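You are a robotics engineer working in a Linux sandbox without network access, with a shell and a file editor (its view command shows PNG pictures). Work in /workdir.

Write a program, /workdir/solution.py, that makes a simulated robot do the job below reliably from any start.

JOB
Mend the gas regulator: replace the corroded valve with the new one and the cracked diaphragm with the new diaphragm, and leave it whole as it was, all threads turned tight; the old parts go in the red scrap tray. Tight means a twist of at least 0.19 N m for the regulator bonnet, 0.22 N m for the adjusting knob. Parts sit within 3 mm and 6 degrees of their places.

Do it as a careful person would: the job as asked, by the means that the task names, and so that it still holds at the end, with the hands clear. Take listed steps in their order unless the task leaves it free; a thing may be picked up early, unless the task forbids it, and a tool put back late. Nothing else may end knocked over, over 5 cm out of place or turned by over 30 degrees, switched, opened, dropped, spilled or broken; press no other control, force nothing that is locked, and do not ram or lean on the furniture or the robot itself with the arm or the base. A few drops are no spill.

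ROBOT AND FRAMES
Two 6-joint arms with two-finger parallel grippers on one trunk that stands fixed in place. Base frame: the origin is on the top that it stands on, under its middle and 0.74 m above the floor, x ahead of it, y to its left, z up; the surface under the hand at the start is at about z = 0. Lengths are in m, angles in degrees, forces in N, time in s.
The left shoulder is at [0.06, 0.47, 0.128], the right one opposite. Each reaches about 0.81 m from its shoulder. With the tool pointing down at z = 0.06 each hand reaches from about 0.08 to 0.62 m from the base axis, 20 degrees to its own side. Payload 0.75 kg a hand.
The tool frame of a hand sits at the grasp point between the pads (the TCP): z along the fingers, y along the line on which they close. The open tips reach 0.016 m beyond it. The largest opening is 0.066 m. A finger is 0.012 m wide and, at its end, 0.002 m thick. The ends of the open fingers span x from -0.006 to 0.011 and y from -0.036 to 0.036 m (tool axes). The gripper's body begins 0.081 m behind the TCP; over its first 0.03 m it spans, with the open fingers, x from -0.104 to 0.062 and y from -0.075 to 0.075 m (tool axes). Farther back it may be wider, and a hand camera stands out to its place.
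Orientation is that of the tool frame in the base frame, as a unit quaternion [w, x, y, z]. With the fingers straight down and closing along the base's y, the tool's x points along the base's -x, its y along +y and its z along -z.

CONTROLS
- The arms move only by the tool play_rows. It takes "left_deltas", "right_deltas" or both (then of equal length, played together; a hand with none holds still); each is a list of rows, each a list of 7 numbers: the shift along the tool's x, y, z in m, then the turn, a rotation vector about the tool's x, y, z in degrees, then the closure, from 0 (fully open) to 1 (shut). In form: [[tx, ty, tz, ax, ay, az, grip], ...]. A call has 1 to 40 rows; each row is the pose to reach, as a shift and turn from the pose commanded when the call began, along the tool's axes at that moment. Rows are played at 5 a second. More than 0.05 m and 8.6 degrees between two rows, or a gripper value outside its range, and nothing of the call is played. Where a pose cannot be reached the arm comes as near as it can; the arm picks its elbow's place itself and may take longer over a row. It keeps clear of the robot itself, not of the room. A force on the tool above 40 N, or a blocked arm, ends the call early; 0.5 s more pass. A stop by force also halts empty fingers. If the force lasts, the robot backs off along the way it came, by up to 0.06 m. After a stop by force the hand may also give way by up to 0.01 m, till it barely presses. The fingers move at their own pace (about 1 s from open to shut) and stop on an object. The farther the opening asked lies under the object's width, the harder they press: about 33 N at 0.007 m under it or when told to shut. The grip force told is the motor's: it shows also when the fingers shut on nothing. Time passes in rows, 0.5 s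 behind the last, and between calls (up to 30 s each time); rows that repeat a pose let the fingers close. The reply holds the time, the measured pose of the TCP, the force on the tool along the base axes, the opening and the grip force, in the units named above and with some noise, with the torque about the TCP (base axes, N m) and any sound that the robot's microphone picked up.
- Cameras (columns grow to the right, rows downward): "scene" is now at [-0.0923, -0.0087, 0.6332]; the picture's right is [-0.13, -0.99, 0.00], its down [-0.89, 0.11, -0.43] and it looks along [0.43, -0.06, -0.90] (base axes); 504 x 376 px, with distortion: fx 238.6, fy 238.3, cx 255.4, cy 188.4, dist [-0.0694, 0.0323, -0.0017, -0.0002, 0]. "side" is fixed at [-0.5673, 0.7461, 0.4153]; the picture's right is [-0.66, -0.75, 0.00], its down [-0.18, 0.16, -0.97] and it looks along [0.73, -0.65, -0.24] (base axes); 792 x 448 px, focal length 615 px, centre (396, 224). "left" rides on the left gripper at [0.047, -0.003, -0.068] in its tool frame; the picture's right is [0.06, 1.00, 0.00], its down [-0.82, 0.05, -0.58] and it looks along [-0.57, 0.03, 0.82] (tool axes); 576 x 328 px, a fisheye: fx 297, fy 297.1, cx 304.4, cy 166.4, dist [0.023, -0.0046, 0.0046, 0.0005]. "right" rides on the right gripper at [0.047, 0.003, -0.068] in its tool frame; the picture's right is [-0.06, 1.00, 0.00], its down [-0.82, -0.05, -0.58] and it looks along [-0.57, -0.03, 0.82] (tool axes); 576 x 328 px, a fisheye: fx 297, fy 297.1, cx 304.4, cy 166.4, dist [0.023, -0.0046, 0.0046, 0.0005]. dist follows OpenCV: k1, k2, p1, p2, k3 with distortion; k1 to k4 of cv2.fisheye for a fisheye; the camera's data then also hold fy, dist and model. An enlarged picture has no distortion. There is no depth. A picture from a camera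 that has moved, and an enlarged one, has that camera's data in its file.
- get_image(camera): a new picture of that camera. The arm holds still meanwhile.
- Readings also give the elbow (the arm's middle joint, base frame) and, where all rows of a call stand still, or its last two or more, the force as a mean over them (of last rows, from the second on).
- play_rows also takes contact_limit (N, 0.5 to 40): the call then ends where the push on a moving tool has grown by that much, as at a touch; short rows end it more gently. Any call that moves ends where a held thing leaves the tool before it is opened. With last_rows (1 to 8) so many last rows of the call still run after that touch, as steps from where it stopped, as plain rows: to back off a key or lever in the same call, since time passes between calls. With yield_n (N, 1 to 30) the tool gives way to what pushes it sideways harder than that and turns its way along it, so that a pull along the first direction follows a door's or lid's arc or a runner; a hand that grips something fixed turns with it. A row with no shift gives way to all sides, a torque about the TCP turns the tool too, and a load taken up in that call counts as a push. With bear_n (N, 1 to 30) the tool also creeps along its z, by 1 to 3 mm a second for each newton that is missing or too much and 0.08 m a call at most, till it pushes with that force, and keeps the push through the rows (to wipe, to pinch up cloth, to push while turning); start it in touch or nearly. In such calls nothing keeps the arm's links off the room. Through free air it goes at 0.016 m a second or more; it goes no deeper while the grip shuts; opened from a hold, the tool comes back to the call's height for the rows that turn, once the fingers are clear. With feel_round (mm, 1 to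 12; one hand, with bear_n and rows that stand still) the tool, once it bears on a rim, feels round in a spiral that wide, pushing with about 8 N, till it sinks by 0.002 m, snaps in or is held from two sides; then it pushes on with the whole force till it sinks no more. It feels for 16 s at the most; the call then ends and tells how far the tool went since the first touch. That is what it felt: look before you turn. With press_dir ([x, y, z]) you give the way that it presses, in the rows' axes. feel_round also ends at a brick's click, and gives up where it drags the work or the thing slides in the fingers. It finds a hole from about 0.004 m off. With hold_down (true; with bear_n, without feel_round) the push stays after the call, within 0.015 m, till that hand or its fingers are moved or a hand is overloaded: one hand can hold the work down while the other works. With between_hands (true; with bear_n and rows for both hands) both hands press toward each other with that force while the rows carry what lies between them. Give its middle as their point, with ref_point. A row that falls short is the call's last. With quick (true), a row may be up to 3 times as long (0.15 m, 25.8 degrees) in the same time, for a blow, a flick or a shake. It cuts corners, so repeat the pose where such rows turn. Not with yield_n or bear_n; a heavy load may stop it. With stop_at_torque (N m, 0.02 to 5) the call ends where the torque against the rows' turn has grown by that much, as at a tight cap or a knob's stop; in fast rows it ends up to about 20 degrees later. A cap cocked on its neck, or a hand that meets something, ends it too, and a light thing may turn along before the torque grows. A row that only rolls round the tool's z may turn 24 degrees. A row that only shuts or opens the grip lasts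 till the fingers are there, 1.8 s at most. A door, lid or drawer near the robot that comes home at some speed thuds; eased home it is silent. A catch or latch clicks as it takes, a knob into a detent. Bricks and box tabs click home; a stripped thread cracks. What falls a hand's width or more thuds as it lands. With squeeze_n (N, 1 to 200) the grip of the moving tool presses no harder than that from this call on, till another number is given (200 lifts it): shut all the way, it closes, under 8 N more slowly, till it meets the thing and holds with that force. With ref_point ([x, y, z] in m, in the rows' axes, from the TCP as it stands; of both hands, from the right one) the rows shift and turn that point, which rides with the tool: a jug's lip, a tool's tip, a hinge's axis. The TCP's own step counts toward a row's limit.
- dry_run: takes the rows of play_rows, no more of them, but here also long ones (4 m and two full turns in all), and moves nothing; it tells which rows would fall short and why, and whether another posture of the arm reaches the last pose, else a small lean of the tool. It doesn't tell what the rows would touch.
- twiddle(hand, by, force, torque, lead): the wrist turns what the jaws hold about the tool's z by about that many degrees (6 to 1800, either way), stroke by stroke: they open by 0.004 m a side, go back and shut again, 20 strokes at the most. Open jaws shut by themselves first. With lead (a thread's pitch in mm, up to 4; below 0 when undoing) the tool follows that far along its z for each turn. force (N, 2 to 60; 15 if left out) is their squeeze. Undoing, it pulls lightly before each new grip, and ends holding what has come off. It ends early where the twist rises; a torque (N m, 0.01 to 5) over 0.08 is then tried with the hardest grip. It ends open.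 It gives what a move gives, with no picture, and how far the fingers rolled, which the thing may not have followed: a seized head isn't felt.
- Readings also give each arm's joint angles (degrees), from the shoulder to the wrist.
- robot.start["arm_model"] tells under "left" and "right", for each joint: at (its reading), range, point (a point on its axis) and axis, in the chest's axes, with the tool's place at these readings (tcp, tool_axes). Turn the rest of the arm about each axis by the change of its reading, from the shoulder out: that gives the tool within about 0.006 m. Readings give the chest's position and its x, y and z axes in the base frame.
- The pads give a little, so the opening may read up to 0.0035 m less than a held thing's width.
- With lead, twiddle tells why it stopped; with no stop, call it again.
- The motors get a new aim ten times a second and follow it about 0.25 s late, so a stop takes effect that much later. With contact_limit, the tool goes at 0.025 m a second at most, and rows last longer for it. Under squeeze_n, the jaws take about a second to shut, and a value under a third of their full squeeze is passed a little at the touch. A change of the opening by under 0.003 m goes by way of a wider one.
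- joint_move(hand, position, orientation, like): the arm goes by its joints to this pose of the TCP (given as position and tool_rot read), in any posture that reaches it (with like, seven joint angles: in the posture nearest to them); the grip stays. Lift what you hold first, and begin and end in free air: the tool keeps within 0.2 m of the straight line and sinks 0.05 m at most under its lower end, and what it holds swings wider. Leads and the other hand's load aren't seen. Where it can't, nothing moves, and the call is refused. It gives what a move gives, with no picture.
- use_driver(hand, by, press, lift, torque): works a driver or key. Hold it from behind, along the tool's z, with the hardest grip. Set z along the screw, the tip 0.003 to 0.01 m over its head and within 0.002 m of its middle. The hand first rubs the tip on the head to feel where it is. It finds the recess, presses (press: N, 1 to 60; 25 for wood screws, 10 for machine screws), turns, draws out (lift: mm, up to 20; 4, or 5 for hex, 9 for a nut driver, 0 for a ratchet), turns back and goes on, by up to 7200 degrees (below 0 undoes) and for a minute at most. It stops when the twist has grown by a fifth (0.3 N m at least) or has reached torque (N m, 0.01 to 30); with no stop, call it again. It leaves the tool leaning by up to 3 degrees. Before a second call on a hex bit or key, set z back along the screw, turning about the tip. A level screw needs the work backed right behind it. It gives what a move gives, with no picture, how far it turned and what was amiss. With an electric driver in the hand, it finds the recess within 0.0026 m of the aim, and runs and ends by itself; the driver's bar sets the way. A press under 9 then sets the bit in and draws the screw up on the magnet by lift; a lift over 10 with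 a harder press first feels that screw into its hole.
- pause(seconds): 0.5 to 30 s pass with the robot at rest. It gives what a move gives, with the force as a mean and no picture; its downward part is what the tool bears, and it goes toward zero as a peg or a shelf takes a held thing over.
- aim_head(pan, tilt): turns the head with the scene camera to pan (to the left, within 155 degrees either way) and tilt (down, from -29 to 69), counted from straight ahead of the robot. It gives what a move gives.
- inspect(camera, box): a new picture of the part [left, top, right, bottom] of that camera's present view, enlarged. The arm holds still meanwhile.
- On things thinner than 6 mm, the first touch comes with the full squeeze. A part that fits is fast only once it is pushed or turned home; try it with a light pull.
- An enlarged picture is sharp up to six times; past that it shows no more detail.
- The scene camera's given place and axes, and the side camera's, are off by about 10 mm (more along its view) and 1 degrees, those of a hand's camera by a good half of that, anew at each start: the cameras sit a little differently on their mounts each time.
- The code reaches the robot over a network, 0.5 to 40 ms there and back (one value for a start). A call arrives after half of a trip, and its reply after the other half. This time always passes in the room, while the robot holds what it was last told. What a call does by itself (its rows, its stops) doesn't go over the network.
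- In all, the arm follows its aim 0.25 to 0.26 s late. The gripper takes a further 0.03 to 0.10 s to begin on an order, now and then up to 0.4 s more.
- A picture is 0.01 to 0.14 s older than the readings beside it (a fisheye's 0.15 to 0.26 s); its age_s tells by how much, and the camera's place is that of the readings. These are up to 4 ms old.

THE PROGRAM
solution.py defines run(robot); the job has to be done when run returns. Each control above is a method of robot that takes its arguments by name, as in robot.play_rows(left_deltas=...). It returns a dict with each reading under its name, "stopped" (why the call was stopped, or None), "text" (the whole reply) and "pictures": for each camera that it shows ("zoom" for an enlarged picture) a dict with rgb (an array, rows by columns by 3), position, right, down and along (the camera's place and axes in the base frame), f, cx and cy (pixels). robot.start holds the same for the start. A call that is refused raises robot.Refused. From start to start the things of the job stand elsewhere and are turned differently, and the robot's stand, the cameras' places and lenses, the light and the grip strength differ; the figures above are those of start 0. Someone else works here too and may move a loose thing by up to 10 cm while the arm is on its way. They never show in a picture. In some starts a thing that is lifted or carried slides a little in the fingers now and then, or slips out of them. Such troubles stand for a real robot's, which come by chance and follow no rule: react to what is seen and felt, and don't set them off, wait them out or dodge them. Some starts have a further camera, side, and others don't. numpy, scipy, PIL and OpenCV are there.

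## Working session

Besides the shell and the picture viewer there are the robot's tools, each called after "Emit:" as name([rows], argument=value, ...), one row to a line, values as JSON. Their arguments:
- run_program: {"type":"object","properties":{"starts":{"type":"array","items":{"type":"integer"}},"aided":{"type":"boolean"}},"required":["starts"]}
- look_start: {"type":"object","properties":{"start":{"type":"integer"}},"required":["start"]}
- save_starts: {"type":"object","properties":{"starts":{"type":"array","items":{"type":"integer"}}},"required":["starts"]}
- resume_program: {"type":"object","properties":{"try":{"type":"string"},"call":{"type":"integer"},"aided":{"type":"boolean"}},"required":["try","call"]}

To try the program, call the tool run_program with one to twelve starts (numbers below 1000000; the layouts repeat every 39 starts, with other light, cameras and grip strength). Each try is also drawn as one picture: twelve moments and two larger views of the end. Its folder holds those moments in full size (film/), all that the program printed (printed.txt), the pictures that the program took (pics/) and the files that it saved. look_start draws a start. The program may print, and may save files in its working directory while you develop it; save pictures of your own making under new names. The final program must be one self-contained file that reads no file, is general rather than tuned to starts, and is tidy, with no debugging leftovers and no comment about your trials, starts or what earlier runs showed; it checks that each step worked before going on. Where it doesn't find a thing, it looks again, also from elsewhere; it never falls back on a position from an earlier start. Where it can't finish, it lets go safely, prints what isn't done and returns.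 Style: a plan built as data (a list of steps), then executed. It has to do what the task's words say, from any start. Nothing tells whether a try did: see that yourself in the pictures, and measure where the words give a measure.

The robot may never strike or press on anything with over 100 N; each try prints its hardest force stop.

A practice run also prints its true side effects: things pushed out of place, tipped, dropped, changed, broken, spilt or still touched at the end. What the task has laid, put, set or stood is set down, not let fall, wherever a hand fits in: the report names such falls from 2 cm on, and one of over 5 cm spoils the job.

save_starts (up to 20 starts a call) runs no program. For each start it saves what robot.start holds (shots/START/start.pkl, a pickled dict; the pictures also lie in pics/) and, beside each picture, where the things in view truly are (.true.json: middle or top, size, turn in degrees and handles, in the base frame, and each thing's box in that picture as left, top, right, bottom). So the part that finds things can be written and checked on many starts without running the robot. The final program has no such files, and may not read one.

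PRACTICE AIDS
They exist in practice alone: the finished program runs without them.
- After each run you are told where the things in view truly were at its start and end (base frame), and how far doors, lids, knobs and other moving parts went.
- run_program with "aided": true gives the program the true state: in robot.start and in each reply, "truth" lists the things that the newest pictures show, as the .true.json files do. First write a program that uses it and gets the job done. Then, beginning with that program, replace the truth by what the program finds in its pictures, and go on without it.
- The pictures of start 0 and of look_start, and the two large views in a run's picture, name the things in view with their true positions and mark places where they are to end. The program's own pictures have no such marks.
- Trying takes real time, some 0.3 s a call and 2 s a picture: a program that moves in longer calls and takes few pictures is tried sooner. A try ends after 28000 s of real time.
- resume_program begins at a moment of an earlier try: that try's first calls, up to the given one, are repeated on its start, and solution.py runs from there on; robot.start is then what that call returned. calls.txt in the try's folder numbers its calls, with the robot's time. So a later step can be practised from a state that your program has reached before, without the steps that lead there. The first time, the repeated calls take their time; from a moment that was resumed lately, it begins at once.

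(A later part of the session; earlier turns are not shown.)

```bash
cd /workdir && ls && wc -l src/*
```

```text
__pycache__
ba2.py
ba_feat.py
ba_fit.py
dev.py
ed.py
exp.py
faults.py
kin.py
lg
lib0.py
mk.py
mk.sh
mont.py
mv.py
off.py
patch.py
pics
plot.py
pr.sh
rect.py
rp.py
runs
shots
solution.py
src
src_ctx4
st.py
start0
t1.py
t10.py
t11.py
t12.py
t13.py
t14.py
t15.py
t16.py
t17.py
t18.py
t19.py
t2.py
t20.py
t21.py
t22.py
t23.py
t24.py
t25.py
t26.py
t27.py
t28.py
t3.py
t4.py
t5.py
t6.py
t7.py
t8.py
t9.py
tmp.py
v.py
view.py
x1.py
  132 src/a_base.py
  265 src/b_arm.py
  120 src/c_shapes.py
  190 src/d_sight.py
   98 src/e_calibration.py
   92 src/f_things.py
   77 src/g_bench.py
  164 src/h_eyes.py
  201 src/i_planner.py
  404 src/j_work.py
   39 src/k_plan.py
 1782 total
```

```bash
cd /workdir && cat src/a_base.py src/b_arm.py
```

```text
import math
from contextlib import suppress
from dataclasses import dataclass, replace
from functools import cached_property
from itertools import combinations

import cv2
import numpy as np
from scipy import ndimage
from scipy.optimize import least_squares
from scipy.spatial.distance import cdist
from scipy.spatial.transform import Rotation

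MM = 0.001
UP = np.array([0.0, 0.0, 1.0])


class Failed(Exception):
    """A step that cannot be finished."""


class Mishap(Exception):
    """Something that another attempt may put right."""


class Moved(Mishap):
    """One of the large things is no longer where it was seen."""


# ---------------------------------------------------------------- geometry

def unit(v):
    v = np.asarray(v, float)
    return v / np.maximum(np.linalg.norm(v, axis=-1, keepdims=True), 1e-12)


def norm(v):
    return float(np.linalg.norm(v))


def turn(vector):
    """Rotation matrix of a rotation vector in degrees."""
    return Rotation.from_rotvec(np.radians(vector)).as_matrix()


def turn_of(matrix):
    """Rotation vector, in degrees, of a rotation matrix."""
    return np.degrees(Rotation.from_matrix(matrix).as_rotvec())


def angle(a, b):
    return math.degrees(math.acos(np.clip(unit(a) @ unit(b), -1, 1)))


def wrap(degrees, period=360.0):
    return (degrees + period / 2) % period - period / 2


def heading(v):
    return math.degrees(math.atan2(v[1], v[0]))


def toward(degrees):
    return np.array([math.cos(math.radians(degrees)), math.sin(math.radians(degrees)), 0.0])


def at(point, z):
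    return np.array([point[0], point[1], z])


def circles(rims, count):
    """Points on level circles round the z axis, each given by its radius and height."""
    return np.array([r * toward(360 * k / count) + z * UP for r, z in rims for k in range(count)])


def lattice(*spans):
    return np.stack(np.meshgrid(*spans, indexing="ij"), -1).reshape(-1, len(spans))


def swing(a, b):
    """The shortest rotation that takes direction a to direction b."""
    across = np.cross(a, b)
    if norm(across) < 1e-9:
        across = np.cross(a, [0.6, 0.8, 0.01])
    return turn(unit(across) * angle(a, b))


def pointing(yaw, lean=0.0):
    """Fingers down, the camera looking toward yaw; lean swings the fingertips toward yaw."""
    return turn([0, 0, yaw]) @ turn([0, -lean, 0]) @ np.diag([-1.0, 1.0, -1.0])


def rot_y(a):
    c, s = math.cos(a), math.sin(a)
    return np.array([[c, 0, s], [0, 1, 0], [-s, 0, c]])


def rot_z(a):
    c, s = math.cos(a), math.sin(a)
    return np.array([[c, -s, 0], [s, c, 0], [0, 0, 1]])


class Pose:
    def __init__(self, origin, axes=None):
        self.origin = np.array(origin, float)
        self.axes = np.eye(3) if axes is None else axes

    @property
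    def axis(self):
        return self.axes[:, 2]

    @property
    def tilt(self):
        return angle(self.axis, UP)

    def out(self, points):
        return np.asarray(points) @ self.axes.T + self.origin

    def into(self, points):
        return (np.asarray(points) - self.origin) @ self.axes

    def carry(self, other):
        return Pose(self.out(other.origin), self.axes @ other.axes)

    def relate(self, other):
        return Pose(self.into(other.origin), self.axes.T @ other.axes)

    def shifted(self, shift):
        return Pose(self.origin + shift, self.axes)

    def turned(self, rotation, about):
        return Pose(about + rotation @ (self.origin - about), rotation @ self.axes)


# ---------------------------------------------------------------- the arms

UPPER_ARM = np.array([0.05955, 0.0, 0.3])
FOREARM, HAND = 0.3, 0.19974
TIP = 0.016
PAD = np.array([3.65 * MM, 0.0, TIP])
OPENING = 0.066
JOINT_RANGE = np.radians([[-170, -100, 12, -120, -100, -172], [170, 68, 165, 120, 121, 172]])
DEAD_BAND = np.radians([0.26, 0.46, 0.38, 0.11, 0.02, 0.32])
# What a short step may miss by, in place and in turn, and what it costs to move each joint through its friction.
NUDGE_SLACK = np.r_[np.array([0.3, 0.3, 1.0]) * MM, np.radians([0.7, 0.7, 1.5])]
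RELUCTANCE = np.array([0.7, 1.4, 1.4, 0.0, 0.0, 0.5])
AIM_JITTER = np.r_[[0.5 * MM] * 3, np.radians([0.06] * 3)]
MOUNT_AXES = {
    "right": [[-0.0591, -0.816, -0.5751], [0.9983, -0.0484, -0.0339], [-0.0002, -0.5761, 0.8174]],
    "left": [[0.062, -0.8164, -0.5742], [0.9981, 0.0509, 0.0354], [0.0003, -0.5753, 0.8179]],
}
# Errors of an arm: six joint zeros, the shift and the turn of its camera's mount, and the length of its hand.
ERROR_SPREAD = np.r_[np.radians([1.5, 1.5, 1.5, 3, 3, 5]), [5 * MM] * 3, np.radians([0.7] * 3), 2 * MM]


class Chain:
    """Kinematics of one arm, with its errors."""

    def __init__(self, hand):
        self.hand = hand
        self.side = 1 if hand == "right" else -1
        self.shoulder = np.array([0.06, -0.47 * self.side, 0.128])
        self.nominal_mount = Pose([0.04707, 0.0028 * self.side, -0.0684], Rotation.from_matrix(MOUNT_AXES[hand]).as_matrix())
        self.set_errors(np.zeros(13))

    def set_errors(self, errors):
        self.zeros, self.longer = errors[:6], errors[12]
        self.mount = Pose(self.nominal_mount.origin + errors[6:9], turn(np.degrees(errors[9:12])) @ self.nominal_mount.axes)

    def links(self, q):
        """TCP, tool axes, joint axes and points on them at the joint angles q."""
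        s = self.side
        waist = rot_z(s * q[0])
        upper = waist @ rot_y(q[1])
        elbow = self.shoulder + upper @ UPPER_ARM
        fore = upper @ rot_y(q[2])
        wrist = elbow + FOREARM * fore[:, 2]
        rolled = fore @ rot_z(s * q[3])
        tool = rolled @ rot_y(q[4]) @ rot_z(s * q[5])
        axes = np.array([s * UP, waist[:, 1], waist[:, 1], s * fore[:, 2], rolled[:, 1], s * tool[:, 2]])
        points = np.array([self.shoulder, self.shoulder, elbow, wrist, wrist, wrist])
        return wrist + HAND * tool[:, 2], tool, axes, points

    def jacobian(self, q):
        tcp, _, axes, points = self.links(q)
        return np.vstack([np.cross(axes, tcp - points).T, axes.T])

    def tool_at(self, q):
        """True pose of the tool at the joint readings q."""
        tcp, tool = self.links(q + self.zeros)[:2]
        return Pose(tcp + self.longer * tool[:, 2], tool)

    def solve(self, pose):
        """Joint readings that truly give this pose of the tool, or None where there are none."""
        s = self.side
        wrist = pose.origin - (HAND + self.longer) * pose.axis - self.shoulder
        upper, span = norm(UPPER_ARM), norm(wrist)
        bend = (span ** 2 - upper ** 2 - FOREARM ** 2) / (2 * upper * FOREARM)
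        if abs(bend) >= math.cos(math.radians(12)):
            return None
        bend, offset = math.acos(bend), math.atan2(UPPER_ARM[0], UPPER_ARM[2])
        q0 = s * math.atan2(wrist[1], wrist[0])
        q1 = (math.atan2(norm(wrist[:2]), wrist[2]) - offset
              - math.atan2(FOREARM * math.sin(bend), upper + FOREARM * math.cos(bend)))
        q2 = bend + offset
        rest = (rot_z(s * q0) @ rot_y(q1 + q2)).T @ pose.axes
        q = np.array([q0, q1, q2, s * math.atan2(rest[1, 2], rest[0, 2]), math.acos(np.clip(rest[2, 2], -1, 1)),
                      s * math.atan2(rest[2, 1], -rest[2, 0])]) - self.zeros
        q[5] = wrap(q[5], 2 * math.pi)
        return q if np.all((JOINT_RANGE[0] < q) & (q < JOINT_RANGE[1])) else None

    def sag(self, q):
        """How far each motor's aim has to lead its joint to bear the arm's weight."""
        _, tool, axes, points = self.links(q)
        shoulder, elbow, wrist = points[1:4]
        places = np.array([shoulder + 0.68 * (elbow - shoulder), elbow + 0.62 * (wrist - elbow), wrist + 0.1 * tool[:, 2]])
        borne = 9.81 * np.array([0.8, 0.73, 0.8]) * (np.arange(6)[:, None] <= [1, 2, 5])
        lever = borne @ places - borne.sum(1)[:, None] * points
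        return np.radians([0, 0.17, 0.15, 0.5, 0.5, 0]) * (axes[:, 0] * lever[:, 1] - axes[:, 1] * lever[:, 0])

    def arc(self, first, last, step=0.03, degrees=6.5):
        """Joint readings from one posture to another, evenly spaced."""
        change = last - first
        rates = [self.jacobian(first + k * change) @ change for k in (0, 0.25, 0.5, 0.75, 1)]
        count = 1 + int(max(max(norm(rate[:3]) / step, math.degrees(norm(rate[3:])) / degrees) for rate in rates))
        return [first + change * k / count for k in range(1, count + 1)]

    def line(self, first, end, step=0.01):
        """Joint readings along a straight line from a posture to a pose, or None where it leaves the arm's reach."""
        start = self.tool_at(first)
        shift, rotation = end.origin - start.origin, turn_of(end.axes @ start.axes.T)
        count = 1 + int(max(norm(shift) / step, norm(rotation) / 5))
        joints = [self.solve(Pose(start.origin + k * shift, turn(k * rotation) @ start.axes))
                  for k in np.arange(1, count + 1) / count]
        if any(q is None for q in joints) or np.abs(np.diff([first] + joints, axis=0)).max() > 0.5:
            return None
        return joints

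    def raised(self, q, height):
        """A posture with the tool lifted to a height, and drawn in where the arm is too short for that."""
        tool = self.tool_at(q)
        if height <= tool.origin[2]:
            return q
        inward = unit(at(self.shoulder - tool.origin, 0))
        for drawn in np.arange(0, 0.2, 0.005):
            lifted = self.solve(Pose(at(tool.origin, height) + drawn * inward, tool.axes))
            if lifted is not None and lifted[2] > min(q[2], math.radians(35)) and np.abs(lifted - q)[3:].max() < 1.5:
                return lifted
        return q

    def strain(self, q):
        """How awkward a posture is: stretched out, cramped, or near the end of a joint."""
        wrist = self.links(q)[3][3] - self.shoulder
        roll, bend, spin = np.degrees(np.abs(q[3:]))
        excess = [(norm(wrist) - 0.545) / 0.02, (0.26 - norm(wrist[:2])) / 0.02, (roll - 30) / 30, (30 - bend) / 10,
                  (bend - 110) / 6, (spin - 150) / 10]
        return float(np.maximum(excess, 0).sum())


class Arm(Chain):
    """One arm, moved in true coordinates. The motors' aim leads each joint by its sag and friction."""

    def __init__(self, robot, hand):
        super().__init__(hand)
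        self.robot, self.other = robot, None
        self.read(robot.start)
        self.closure = float(np.clip(1 - self.width / OPENING, 0, 1))
        self.drift = np.zeros(6)
        self.aim = self.resting_aim

    def read(self, reply):
        name = self.hand + "_"
        q = np.radians(np.delete(reply[name + "joint angles"], 2))
        w, x, y, z = reply[name + "tool_rot"]
        tcp, tool = self.links(q)[:2]
        miss = np.r_[reply[name + "position"] - tcp,
                     Rotation.from_matrix(Rotation.from_quat([x, y, z, w]).as_matrix() @ tool.T).as_rotvec()]
        weight = 1 / np.array([6e-5] * 3 + [8e-4] * 3)
        system = np.vstack([self.jacobian(q) * weight[:, None], np.eye(6) / 5e-4])
        self.q = q + np.linalg.lstsq(system, np.r_[miss * weight, np.zeros(6)], rcond=None)[0]
        self.width = reply[name + "width"]
        self.force = np.array(reply[name + "contact_force"])
        self.torque = np.array(reply[name + "ft_torque"])

    @property
    def tool(self):
        return self.tool_at(self.q)

    @property
    def camera(self):
        return self.tool.carry(self.mount)

    @property
    def resting_aim(self):
        """The aim in the middle of the joints' friction."""
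        return self.q + self.sag(self.q) + self.drift

    @property
    def lead(self):
        """Where the aim stands within the joints' friction, from -1 to 1."""
        return np.clip((self.aim - self.resting_aim) / DEAD_BAND, -1, 1)

    def play(self, aims, closures=None):
        """Plays joint aims as rows, with more rows put in where a step is too long."""
        steps, last = [], self.aim
        for aim, closure in zip(aims, closures or [self.closure] * len(aims)):
            steps += [(between, closure) for between in self.arc(last, aim, 0.045, 8.3)]
            last = aim
        for first in range(0, len(steps), 40):
            origin, frame = self.links(self.aim)[:2]
            rows = []
            for aim, closure in steps[first:first + 40]:
                tcp, tool = self.links(aim)[:2]
                rows.append([float(v) for v in (*frame.T @ (tcp - origin), *turn_of(frame.T @ tool), closure)])
            try:
                reply = self.robot.play_rows(**{self.hand + "_deltas": rows})
            except self.robot.Refused as refusal:
                raise Mishap(f"the {self.hand} arm refused a move: {refusal}") from None
            self.read(reply)
            self.other.read(reply)
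            self.aim, self.closure = aim, closure
            if reply["stopped"]:
                self.aim = self.resting_aim
                raise Mishap(f"the {self.hand} arm stopped: {reply['stopped']}")

    def follow(self, joints, hold=3, free=True):
        """Moves through joint readings, and rests there for some rows."""
        if any(q is None for q in joints):
            raise Mishap(f"the way leaves the reach of the {self.hand} arm")
        before = last = self.q
        lead, aims = self.lead, []
        for q in joints:
            lead = np.clip(lead + 12 * (q - last) / DEAD_BAND, -1, 1)
            aims.append(q + self.sag(q) + self.drift + lead * DEAD_BAND)
            last = q
        self.play(aims + aims[-1:] * hold)
        if free:
            self.learn(before, lead)

    def learn(self, before, lead):
        """In free air, a joint that has moved rests at the edge of its friction. That shows how the aim has drifted."""
        slack = self.aim - self.q - self.sag(self.q)
        moved = (np.abs(lead) > 0.9) & (np.abs(self.q - before) > np.radians(0.05)) | (DEAD_BAND < np.radians(0.05))
        jitter = np.linalg.inv(self.jacobian(self.q)) * AIM_JITTER
        linked = (jitter @ jitter.T + np.eye(6) * np.radians(0.04) ** 2)[:, moved]
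        gain = linked @ np.linalg.inv(linked[moved] + np.eye(moved.sum()) * np.radians(0.03) ** 2)
        drift = self.drift + gain @ (slack - lead * DEAD_BAND - self.drift)[moved]
        self.drift = np.clip(drift, slack - DEAD_BAND, slack + DEAD_BAND)

    def move(self, pose, step=0.01):
        joints = self.line(self.q, pose, step)
        if joints is None:
            raise Mishap(f"the {self.hand} arm cannot reach {np.round(pose.origin, 3)}")
        self.follow(joints)

    def nudge(self, pose):
        """One short step. Joints that stick stay put where the wrist can do their part, above all if they had to turn back."""
        before, tool = self.q, self.tool
        miss = np.r_[pose.origin - tool.origin, np.radians(turn_of(pose.axes @ tool.axes.T))]
        if norm(miss[:3]) > 0.012 or norm(miss[3:]) > 0.07:
            return self.move(pose)
        jacobian, miss = self.jacobian(before + self.zeros) / NUDGE_SLACK[:, None], miss / NUDGE_SLACK
        options = []
        for moving in lattice([0, 1], [0, 1], [0, 1], [1], [1], [0, 1]):
            step = moving * np.linalg.lstsq(jacobian * moving, miss, rcond=None)[0]
            options.append((norm(jacobian @ step - miss) ** 2 + RELUCTANCE @ (moving * (1.2 - self.lead * np.sign(step))), step))
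        step = min(options, key=lambda option: option[0])[1]
        lead = np.where(step, np.sign(step), self.lead)
        self.play([before + step + self.sag(before + step) + self.drift + lead * DEAD_BAND] * 3)
        self.learn(before, lead * ((self.q - before) * step > 0))

    def creep(self, pose, within=0.6 * MM, step=4 * MM):
        """Goes straight up or down to a pose in short steps, each set right sideways. Tells whether it got there."""
        way = np.sign(pose.origin[2] - self.tool.origin[2])
        force, corrections = None, 0
        for _ in range(80):
            miss = pose.origin - self.tool.origin
            if corrections < 4 and (norm(miss[:2]) > within or norm(turn_of(pose.axes @ self.tool.axes.T)) > 3):
                self.nudge(pose.shifted(-miss[2] * UP))
                corrections += 1
                continue
            if way * miss[2] < max(within, 0.8 * MM):
                return True
            drift, corrections = self.drift, 0
            height = self.tool.origin[2] + way * np.clip(way * miss[2], 1.5 * MM, step)
            self.nudge(Pose(at(pose.origin, height), pose.axes))
            if force is None or way * (height - self.tool.origin[2]) < 0.8 * MM:
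                force = self.force[2]
            elif way * (force - self.force[2]) > 5:
                self.drift = drift
                return False
        return False

    def open_to(self, width):
        """Opens or shuts the fingers, with the arm at rest."""
        closure, aim = float(np.clip(1 - width / OPENING, 0, 1)), self.resting_aim
        self.play([aim] * 3, [self.closure, closure, closure])
```

```bash
cd /workdir && cat src/c_shapes.py src/d_sight.py src/e_calibration.py
```

```text
# ---------------------------------------------------------------- shapes

NO_EDGES = np.zeros((0, 3)), np.zeros((0, 3))


def straight_edges(ends, spacing):
    """Points along straight lines, and the lines' directions there."""
    points, tangents = [NO_EDGES[0]], [NO_EDGES[1]]
    for a, b in ends:
        count = int(norm(b - a) / spacing + 0.5)
        points.append(a + (np.arange(count)[:, None] + 0.5) / max(count, 1) * (b - a))
        tangents.append(np.tile(unit(b - a), (count, 1)))
    return np.vstack(points), np.vstack(tangents)


class Lathe:
    """A body of revolution. Its outline runs from the foot outward and up: (radius, height) in mm."""

    CELL = 0.1 * MM

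    def __init__(self, outline, dull=(), spacing=1.2):
        self.outline = np.array(outline) * MM
        self.dull, self.spacing = dull, spacing * MM
        self.radius, self.height = self.outline.max(0)
        self.foot = self.outline[self.outline[:, 1] == self.outline[:, 1].min(), 0].max()
        sides = np.roll(self.outline, -1, 0) - self.outline
        self.normals = unit(sides[:, ::-1] * [1, -1])
        both_halves = np.zeros((int(self.height / self.CELL) + 22, 2 * int(self.radius / self.CELL) + 23), np.uint8)
        middle = both_halves.shape[1] // 2
        for mirror in (1, -1):
            corners = self.outline * [mirror, 1] / self.CELL + [middle, 10]
            cv2.fillPoly(both_halves, [np.round(corners).astype(np.int32)], 1)
        depth = (cv2.distanceTransform(1 - both_halves, cv2.DIST_L2, 5) - cv2.distanceTransform(both_halves, cv2.DIST_L2, 5))
        self.field = depth[:, middle:] * self.CELL
        self.rims, self.middle = circles(self.outline, 12), self.height / 2 * UP

    def distance(self, points):
        cell = np.stack([points[..., 2] / self.CELL + 10, np.hypot(points[..., 0], points[..., 1]) / self.CELL], -1)
        near = np.clip(np.round(cell), 0, np.array(self.field.shape) - 1).astype(int)
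        beyond = np.linalg.norm(cell - near, axis=-1) * self.CELL
        return self.field[near[..., 0], near[..., 1]] + np.where(beyond > self.CELL, beyond, 0)

    def edges(self, eye):
        """Rims and silhouette lines that face the eye."""
        found, lines = [], []
        for k, (r, z) in enumerate(self.outline):
            if k in self.dull:
                continue
            count = int(2 * math.pi * r / self.spacing)
            a = np.arange(count) * 2 * math.pi / max(count, 1)
            outward = np.c_[np.cos(a), np.sin(a), np.zeros(count)]
            facing = np.max([nr * (outward @ eye - r) + nz * (eye[2] - z) for nr, nz in self.normals[[k - 1, k]]], 0) > 0
            found.append((r * outward[facing] + z * UP, np.cross(UP, outward[facing])))
        for (r, z), (r2, z2), (nr, nz) in zip(self.outline, np.roll(self.outline, -1, 0), self.normals):
            cosine = (r - nz * (eye[2] - z) / nr) / max(norm(eye[:2]), 1e-9) if nr > 0.1 else 1
            if abs(cosine) < 1:
                for outward in (toward(heading(eye) + s * math.degrees(math.acos(cosine))) for s in (1, -1)):
                    lines.append((r * outward + z * UP, r2 * outward + z2 * UP))
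        found.append(straight_edges(lines, self.spacing))
        return tuple(np.vstack(column) for column in zip(*found))


class Box:
    """A block between two corners in mm; with a spacing, the rim of its top counts as edges."""

    def __init__(self, low, high, spacing=None):
        self.low, self.high, self.spacing = np.array(low) * MM, np.array(high) * MM, spacing

    def distance(self, points):
        beyond = np.maximum(self.low - points, points - self.high)
        return np.linalg.norm(np.maximum(beyond, 0), axis=-1) + np.minimum(beyond.max(-1), 0)

    def edges(self, eye):
        if self.spacing is None:
            return NO_EDGES
        (x0, y0, _), (x1, y1, z) = self.low, self.high
        corners = np.array([[x0, y0, z], [x1, y0, z], [x1, y1, z], [x0, y1, z]])
        return straight_edges(zip(corners, np.roll(corners, 1, 0)), self.spacing * MM)


class Group:
    """Shapes at fixed poses to each other."""

    def __init__(self, members):
        self.members = [member if isinstance(member, tuple) else (member, Pose([0, 0, 0])) for member in members]

    def distance(self, points):
        return np.min([shape.distance(pose.into(points)) for shape, pose in self.members], 0)

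    def edges(self, eye):
        found = [(pose, *shape.edges(pose.into(eye))) for shape, pose in self.members]
        return (np.vstack([pose.out(points) for pose, points, _ in found]),
                np.vstack([tangents @ pose.axes.T for pose, _, tangents in found]))


class Fingers:
    """The two tapering fingers at an opening, in the tool's frame."""

    FRONT, BACK, INSIDE, OUTSIDE = (8.65 * MM, 0.2), (-1.35 * MM, -0.39), (0.0, 0.115), (1.45 * MM, 0.447)

    def __init__(self, width):
        self.width = width

    def corner(self, face, flank, up, side):
        return np.array([face[0] + face[1] * up, side * (self.width / 2 + flank[0] + flank[1] * up), TIP - up])

    def distance(self, points):
        x, y, up = points[..., 0], np.abs(points[..., 1]) - self.width / 2, TIP - points[..., 2]
        front, back, inside, outside = (a + b * up for a, b in (self.FRONT, self.BACK, self.INSIDE, self.OUTSIDE))
        front = np.where(up > 0.055, 0.03, front)
        return np.max([x - front, back - x, inside - y, y - np.minimum(outside, 0.029), -up, up - 0.075], 0)

    def edges(self, eye):
        lines = []
        for side in (1, -1):
            lines += [[self.corner(face, flank, up, side) for up in (0.0, 0.03)]
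                      for face, flank in ((self.FRONT, self.OUTSIDE), (self.BACK, self.INSIDE))]
            lines.append([self.corner(face, self.INSIDE, 0.0, side) for face in (self.FRONT, self.BACK)])
        return straight_edges(lines, 0.5 * MM)

# ---------------------------------------------------------------- pictures

# Tints are log(red / green), log(blue / green) and log(green), each less the table's: their mean and their spread.
COLOURS = {
    "plate": ((-0.37, 0.04, -0.15), (0.09, 0.06, 0.5)),
    "tray": ((0.68, 0.04, -0.8), (0.25, 0.1, 0.8)),
    "board": ((-0.03, -0.18, 0.3), (0.07, 0.06, 0.4)),
    "paper": ((-0.17, 0.07, 0.35), (0.08, 0.09, 0.45)),
    "brass": ((0.05, -0.62, -0.2), (0.16, 0.21, 0.8)),
    "orange": ((0.62, -0.15, -0.35), (0.2, 0.11, 0.7)),
    "red": ((0.8, 0.02, -0.8), (0.3, 0.12, 0.8)),
    "green": ((-0.5, -0.03, -0.1), (0.13, 0.12, 0.8)),
    "blue": ((-0.45, 0.65, -0.6), (0.22, 0.22, 0.8)),
    "white": ((-0.23, 0.09, 0.65), (0.07, 0.07, 0.35)),
    "steel": ((-0.22, 0.14, 0.35), (0.08, 0.07, 0.55)),
    "grey": ((-0.19, 0.06, -0.25), (0.07, 0.07, 0.4)),
    "black": ((-0.18, 0.13, -1.35), (0.14, 0.15, 0.6)),
}


class Picture:
    """An enlarged picture, which has no distortion, with the pose of its camera and the table's tint in that camera."""

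    def __init__(self, zoom, camera, screens=(), table=0.0):
        self.zoom, self.rgb = zoom, zoom["rgb"]
        self.f, self.centre = zoom["f"], np.array([zoom["cx"], zoom["cy"]]) - 0.5
        self.size = np.array(self.rgb.shape[1::-1])
        self.camera, self.screens, self.table = camera, list(screens), table

    def project(self, points):
        local = self.camera.into(points)
        return local[..., :2] / np.maximum(local[..., 2:], 1e-4) * self.f + self.centre

    def rays(self, pixels):
        flat = (np.asarray(pixels) - self.centre) / self.f
        return unit(np.concatenate([flat, np.ones_like(flat[..., :1])], -1)) @ self.camera.axes.T

    def on_plane(self, pixels, point, normal=UP):
        rays = self.rays(pixels)
        return self.camera.origin + rays * ((point - self.camera.origin) @ normal / (rays @ normal))[..., None]

    def scale(self, point):
        """Pixels a metre at a point."""
        return self.f / max(self.camera.into(point)[2], 0.01)

    def sample(self, layer, points, outside=0.0):
        """What a map of the picture holds where points appear."""
        pixels = np.round(np.clip(self.project(points), -1, self.size)).astype(int) + 1
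        border = [(1, 1), (1, 1)] + [(0, 0)] * (layer.ndim - 2)
        return np.pad(layer, border, constant_values=outside)[pixels[..., 1], pixels[..., 0]]

    @cached_property
    def tints(self):
        red, green, blue = np.moveaxis(np.log(cv2.GaussianBlur(self.rgb.astype(np.float32), (0, 0), 0.8) + 3), -1, 0)
        return np.dstack([red - green, blue - green, green])

    def likeness(self, colour):
        mean, spread = COLOURS[colour]
        return np.exp(-0.5 * np.sum(((self.tints - self.table - mean) / spread) ** 2, -1)).astype(np.float32)

    def slopes_at(self, blur):
        smooth = cv2.GaussianBlur(np.sqrt(self.rgb * np.float32(128)), (0, 0), blur)
        return [cv2.Sobel(smooth, cv2.CV_32F, *order, scale=1 / 8) for order in ((1, 0), (0, 1))]

    @cached_property
    def slopes(self):
        return self.slopes_at(1.0)

    @cached_property
    def edge_maps(self):
        """For twelve directions, at half size, how clearly an edge of that direction runs near each pixel."""
        gx, gy = (slope[::2, ::2] for slope in self.slopes_at(1.4))
        across = [np.linalg.norm(gx * math.cos(a) + gy * math.sin(a), axis=2) for a in np.arange(12) * math.pi / 12]
        clear = [np.maximum(across[k] - 2 * across[k - 6] - 0.4, 0) for k in range(12)]
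        return [cv2.GaussianBlur(c / (c + 2), (0, 0), 1.0) for c in clear]

    def shows(self, points, own=None, others=()):
        """Which points lie in the picture with nothing between them and the camera."""
        pixels = self.project(points)
        seen = np.all((pixels > 3) & (pixels < self.size - 4), 1)
        near = np.r_[0.4 * 1.25 ** np.arange(9), np.arange(3, 40, 1.5), np.arange(40, 100, 3)] * MM
        path = points[seen, None] + unit(self.camera.origin - points[seen])[:, None] * near[:, None]
        screens = [(*screen, 1 * MM) for screen in self.screens] + [(*other, -0.3 * MM) for other in others]
        clear = np.ones(len(path), bool)
        for shape, pose, margin in screens + ([(*own, -0.2 * MM)] if own else []):
            clear[clear] = shape.distance(pose.into(path[clear])).min(1) > margin
        seen[seen] = clear
        return seen

    def outline(self, shape, pose, others=()):
        """The visible edges of a shape: points and tangents in the shape's frame."""
        points, tangents = shape.edges(pose.into(self.camera.origin))
        seen = self.shows(pose.out(points), (shape, pose), others)
        seen &= np.abs(np.sum(unit(points - pose.into(self.camera.origin)) * tangents, 1)) < 0.97
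        return points[seen], tangents[seen]

    def trace(self, points, tangents):
        """Pixels of edge points, and the edges' normals in the picture."""
        pixels = self.project(points)
        along = unit(self.project(points + 1e-4 * tangents) - pixels)
        return pixels, along[:, ::-1] * [1, -1]

    def nearest_edges(self, pixels, normals, reach):
        """For each pixel, the offset along its normal to the best edge within reach, and how clear that edge is."""
        steps = np.arange(-math.ceil(reach) - 1, math.ceil(reach) + 2)
        spots = (pixels[:, None] + normals[:, None] * steps[:, None]).astype(np.float32)
        gx, gy = (cv2.remap(slope, spots[..., 0], spots[..., 1], cv2.INTER_LINEAR) for slope in self.slopes)
        nx, ny = normals[:, None, :1], normals[:, None, 1:]
        across, along = np.linalg.norm(gx * nx + gy * ny, axis=2), np.linalg.norm(gx * ny - gy * nx, axis=2)
        before, here, after = across[:, :-2], across[:, 1:-1], across[:, 2:]
        clear = np.maximum(here - 2 * along[:, 1:-1] - 0.4, 0) * ((here >= before) & (here > after))
        clear = clear / (clear + 1.5)
        offsets = steps[1:-1] + np.clip((after - before) / np.maximum(4 * here - 2 * before - 2 * after, 1e-6), -0.5, 0.5)
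        best = np.arange(len(pixels)), np.argmax(clear * np.exp(-2 * (offsets / reach) ** 2), 1)
        return offsets[best], clear[best]


# ---------------------------------------------------------------- fitting shapes to pictures

@dataclass
class Guess:
    """A pose and how unsure it is: standard deviations of shifts (mm) and turns (degrees) about a point."""
    pose: Pose
    about: np.ndarray
    doubt: tuple
    frame: np.ndarray = None


@dataclass
class Fit:
    pose: Pose
    score: float = 0.0

    def __lt__(self, other):
        return self.score < other.score


def refine(shape, guess, picture, others=(), reaches=(9, 7, 5, 4, 3, 3, 2.5, 2.5)):
    """Moves a shape until its edges lie on those in a picture."""
    pose, pivot = guess.pose, guess.pose.into(guess.about)
    frame = np.eye(3) if guess.frame is None else guess.frame
    prior = np.kron(np.eye(2), frame.T) / (np.array(guess.doubt) * np.repeat([MM, math.pi / 180], 3))[:, None]
    for count, reach in enumerate(reaches):
        if count % 4 == 0:
            outline, tangents = picture.outline(shape, pose, others)
            if len(outline) < 5:
                return Fit(pose)
        about, points = pose.out(pivot), pose.out(outline)
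        pixels, normals = picture.trace(points, tangents @ pose.axes.T)
        offsets, clear = picture.nearest_edges(pixels, normals, reach)
        slant = np.sum(normals * (pixels - picture.centre), 1) / picture.f
        pull = np.c_[normals, -slant] @ picture.camera.axes.T * picture.f / picture.camera.into(points)[:, 2:]
        weight = np.sqrt(clear) / (1 + (2.5 * offsets / reach) ** 2) / (0.6 * reach)
        strayed = np.r_[guess.about - about, np.radians(turn_of(guess.pose.axes @ pose.axes.T))]
        rows = np.vstack([prior, np.c_[pull, np.cross(points - about, pull)] * weight[:, None]])
        step = np.linalg.lstsq(rows, np.r_[prior @ strayed, offsets * weight], rcond=None)[0]
        pose = pose.turned(turn(np.degrees(step[3:])), about).shifted(step[:3])
    return Fit(pose, np.sum(clear * np.exp(-(offsets / 1.5) ** 2)) / (len(points) + 15))


def sweep(shape, guess, picture, radius, normal, others=()):
    """The best few poses, and their scores, that lie within a radius of a guess in a plane."""
    points, tangents = picture.outline(shape, guess.pose, others)
    if len(points) < 15:
        return []
    pixels, normals = picture.trace(guess.pose.out(points), tangents @ guess.pose.axes.T)
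    reach = int(min(radius * picture.scale(guess.about) / 2, 110)) + 1
    maps = np.pad(picture.edge_maps, ((0, 0), (reach, reach + 1), (reach, reach + 1)))
    directions = np.round(np.arctan2(normals[:, 1], normals[:, 0]) * 12 / math.pi).astype(int) % 12
    total = np.zeros((2 * reach + 1, 2 * reach + 1), np.float32)
    for k, (u, v) in zip(directions, np.round(pixels / 2).astype(int)):
        total += maps[k, v:v + 2 * reach + 1, u:u + 2 * reach + 1]
    peaks = np.argwhere(total == ndimage.maximum_filter(total, 5))
    found = []
    for v, u in sorted(peaks, key=lambda peak: -total[tuple(peak)])[:3]:
        spot = picture.on_plane(picture.project(guess.about) + 2.0 * (np.array([u, v]) - reach), guess.about, normal)
        found.append((total[v, u] / (len(points) + 15), guess, spot - guess.about))
    return found


def search(shape, guesses, picture, radius, others=(), level=True, keep=5):
    """Fits, the best first, near any of the guesses: along the table, or else across the line of sight."""
    found = []
    for guess in guesses:
        found += sweep(shape, guess, picture, radius, UP if level else unit(guess.about - picture.camera.origin), others)
    fits = []
    for _, guess, shift in sorted(found, key=lambda item: -item[0])[:keep]:
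        fits.append(refine(shape, replace(guess, pose=guess.pose.shifted(shift), about=guess.about + shift), picture, others))
    return sorted(fits, reverse=True)


# ---------------------------------------------------------------- self-calibration

TABLE = (0.0, 0.48), (-0.45, 0.45)


def top_view(picture, cell, area=TABLE, height=0.0):
    """The picture redrawn on a level grid (rows along x, columns along y), the grid, and where it is well seen."""
    grid = np.stack(np.meshgrid(*(np.arange(*span, cell) for span in area), [height], indexing="ij"), -1)[:, :, 0]
    pixels = picture.project(grid).astype(np.float32)
    steep = unit(picture.camera.origin - grid)[..., 2] > 0.5
    seen = steep & np.all((pixels > 2) & (pixels < picture.size - 3), -1)
    return cv2.remap(picture.rgb, pixels[..., 0], pixels[..., 1], cv2.INTER_CUBIC), grid, seen


def grain_marks(picture):
    """Marks in the table's grain: their places, their rays in the camera's frame and their descriptions."""
    rgb, grid, seen = top_view(picture, 1 * MM)
    red, green, blue = np.moveaxis(cv2.GaussianBlur(rgb, (0, 0), 2).astype(np.float32) + 1, -1, 0)
    wood = seen & (red > 45) & (red > 1.08 * green) & (red < 2 * green) & (blue > 0.55 * green)
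    grey = cv2.cvtColor(rgb, cv2.COLOR_RGB2GRAY).astype(np.float32) + 4
    grain = np.clip(128 + 500 * np.log(cv2.GaussianBlur(grey, (0, 0), 0.8) / cv2.GaussianBlur(grey, (0, 0), 10)), 0, 255)
    grain, mask = grain.astype(np.uint8), cv2.erode(wood.astype(np.uint8), np.ones((13, 13)))
    sift = cv2.SIFT_create(contrastThreshold=0.02, edgeThreshold=14)
    marks = {mark.pt: mark for mark in sift.detect(grain, mask) if mark.size > 2.2}
    marks = sorted(marks.values(), key=lambda mark: -mark.response)[:1200]
    if len(marks) < 20:
        return None
    for mark in marks:
        mark.angle = 0
    marks, descriptions = sift.compute(grain, marks)
    places = grid[0, 0] + np.array([(mark.pt[1] - 0.25, mark.pt[0] - 0.25, 0) for mark in marks]) * MM
    return places[:, :2].astype(np.float32), unit(picture.camera.into(places)), np.sqrt(descriptions / descriptions.sum(1)[:, None])


def shared_marks(first, second):
    """The rays, in both cameras, of the marks that two pictures share."""
    likeness = np.where(cdist(first[0], second[0]) < 0.09, first[2] @ second[2].T, 0)
    partner = likeness.argmax(1)
    runner_up, best = np.partition(likeness, -2, 1)[:, -2:].T
    chosen = np.flatnonzero((1 - best < 0.7 * (1 - runner_up)) & (best > 0.85))
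    if len(chosen) >= 12:
        agree = cv2.findHomography(first[0][chosen] / MM, second[0][partner[chosen]] / MM, cv2.RANSAC, 1.5)[1]
        chosen = chosen[agree.ravel() > 0]
    if len(chosen) < 12:
        return None
    chosen = chosen[::1 + len(chosen) // 80]
    return first[1][chosen], second[1][partner[chosen]]


def find_fingertips(pictures, arm):
    """The point between the open fingertips in the camera's frame, or None. Blending the pictures blurs all else."""
    blend = np.mean([picture.rgb for picture in pictures], 0).astype(np.float32)
    picture = Picture({**pictures[0].zoom, "rgb": blend}, arm.nominal_mount)
    tips, sight = TIP * UP, unit(TIP * UP - arm.nominal_mount.origin)
    guesses = [Guess(Pose(depth * sight), tips + depth * sight, (5, 5, 5, 1, 1, 1)) for depth in np.arange(-16, 16.1, 1) * MM]
    fits = search(Fingers(OPENING), guesses, picture, 0.02, level=False, keep=10)
    return picture.camera.into(fits[0].pose.out(tips)) if fits and fits[0].score > 0.6 else None


def calibrate(arms, views, fingertips):
    """Finds the arms' errors and the scene camera's, so that all views agree on the grain of the table.

    A view is a picture with its arm and joint readings, or with None twice for the scene camera.
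    Returns the scene camera's correction and how many marks fit in each view."""
    marks = [grain_marks(picture) for picture, _, _ in views]
    pairs = [(i, j, shared_marks(marks[i], marks[j])) for i, j in combinations(range(len(views)), 2)
             if marks[i] and marks[j] and (views[i][1] or views[j][1])]
    pairs = [pair for pair in pairs if pair[2]]
    if not pairs:
        raise Failed("the cameras do not recognise the table")
    owners = np.concatenate([np.tile([i, j], (len(rays[0]), 1)) for i, j, rays in pairs])
    rays = np.concatenate([np.stack(rays, 1) for _, _, rays in pairs])
    spread = np.r_[ERROR_SPREAD, ERROR_SPREAD, [15 * MM] * 3, [1.5] * 3]

    def misses(x):
        errors = x * spread
        for arm, own in zip(arms, errors[:26].reshape(2, 13)):
            arm.set_errors(own)
        scene = Pose(errors[26:29], turn(errors[29:]))
        cameras = [arm.tool_at(q).carry(arm.mount) if arm else picture.camera.carry(scene) for picture, arm, q in views]
        origins, axes = np.array([c.origin for c in cameras])[owners], np.array([c.axes for c in cameras])[owners]
        sights = np.einsum("nkij,nkj->nki", axes, rays)
        lengths = -origins[..., 2] / sights[..., 2]
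        places = origins + sights * lengths[..., None]
        apart = (places[:, 0] - places[:, 1])[:, :2] / (0.0017 * lengths.mean(1, keepdims=True))
        tips = [(arm.mount.out(seen) - TIP * UP) / (0.03 * MM) for arm, seen in fingertips]
        return np.concatenate([apart.ravel(), *tips, 2 * x]), scene

    x, count = np.zeros(len(spread)), 2 * len(rays)
    for tolerance in (60, 15, 4, 1.5, 1):
        weights = np.ones(len(misses(x)[0]))
        weights[:count] = 1 / np.hypot(1, np.linalg.norm(misses(x)[0][:count].reshape(-1, 2), axis=1) / tolerance).repeat(2) ** 2
        x = least_squares(lambda x: weights * misses(x)[0], x, method="lm", max_nfev=4 * len(x)).x
    left, scene = misses(x)
    fitting = np.linalg.norm(left[:count].reshape(-1, 2), axis=1) < 2
    return scene, np.bincount(owners[fitting].ravel(), minlength=len(views))
```

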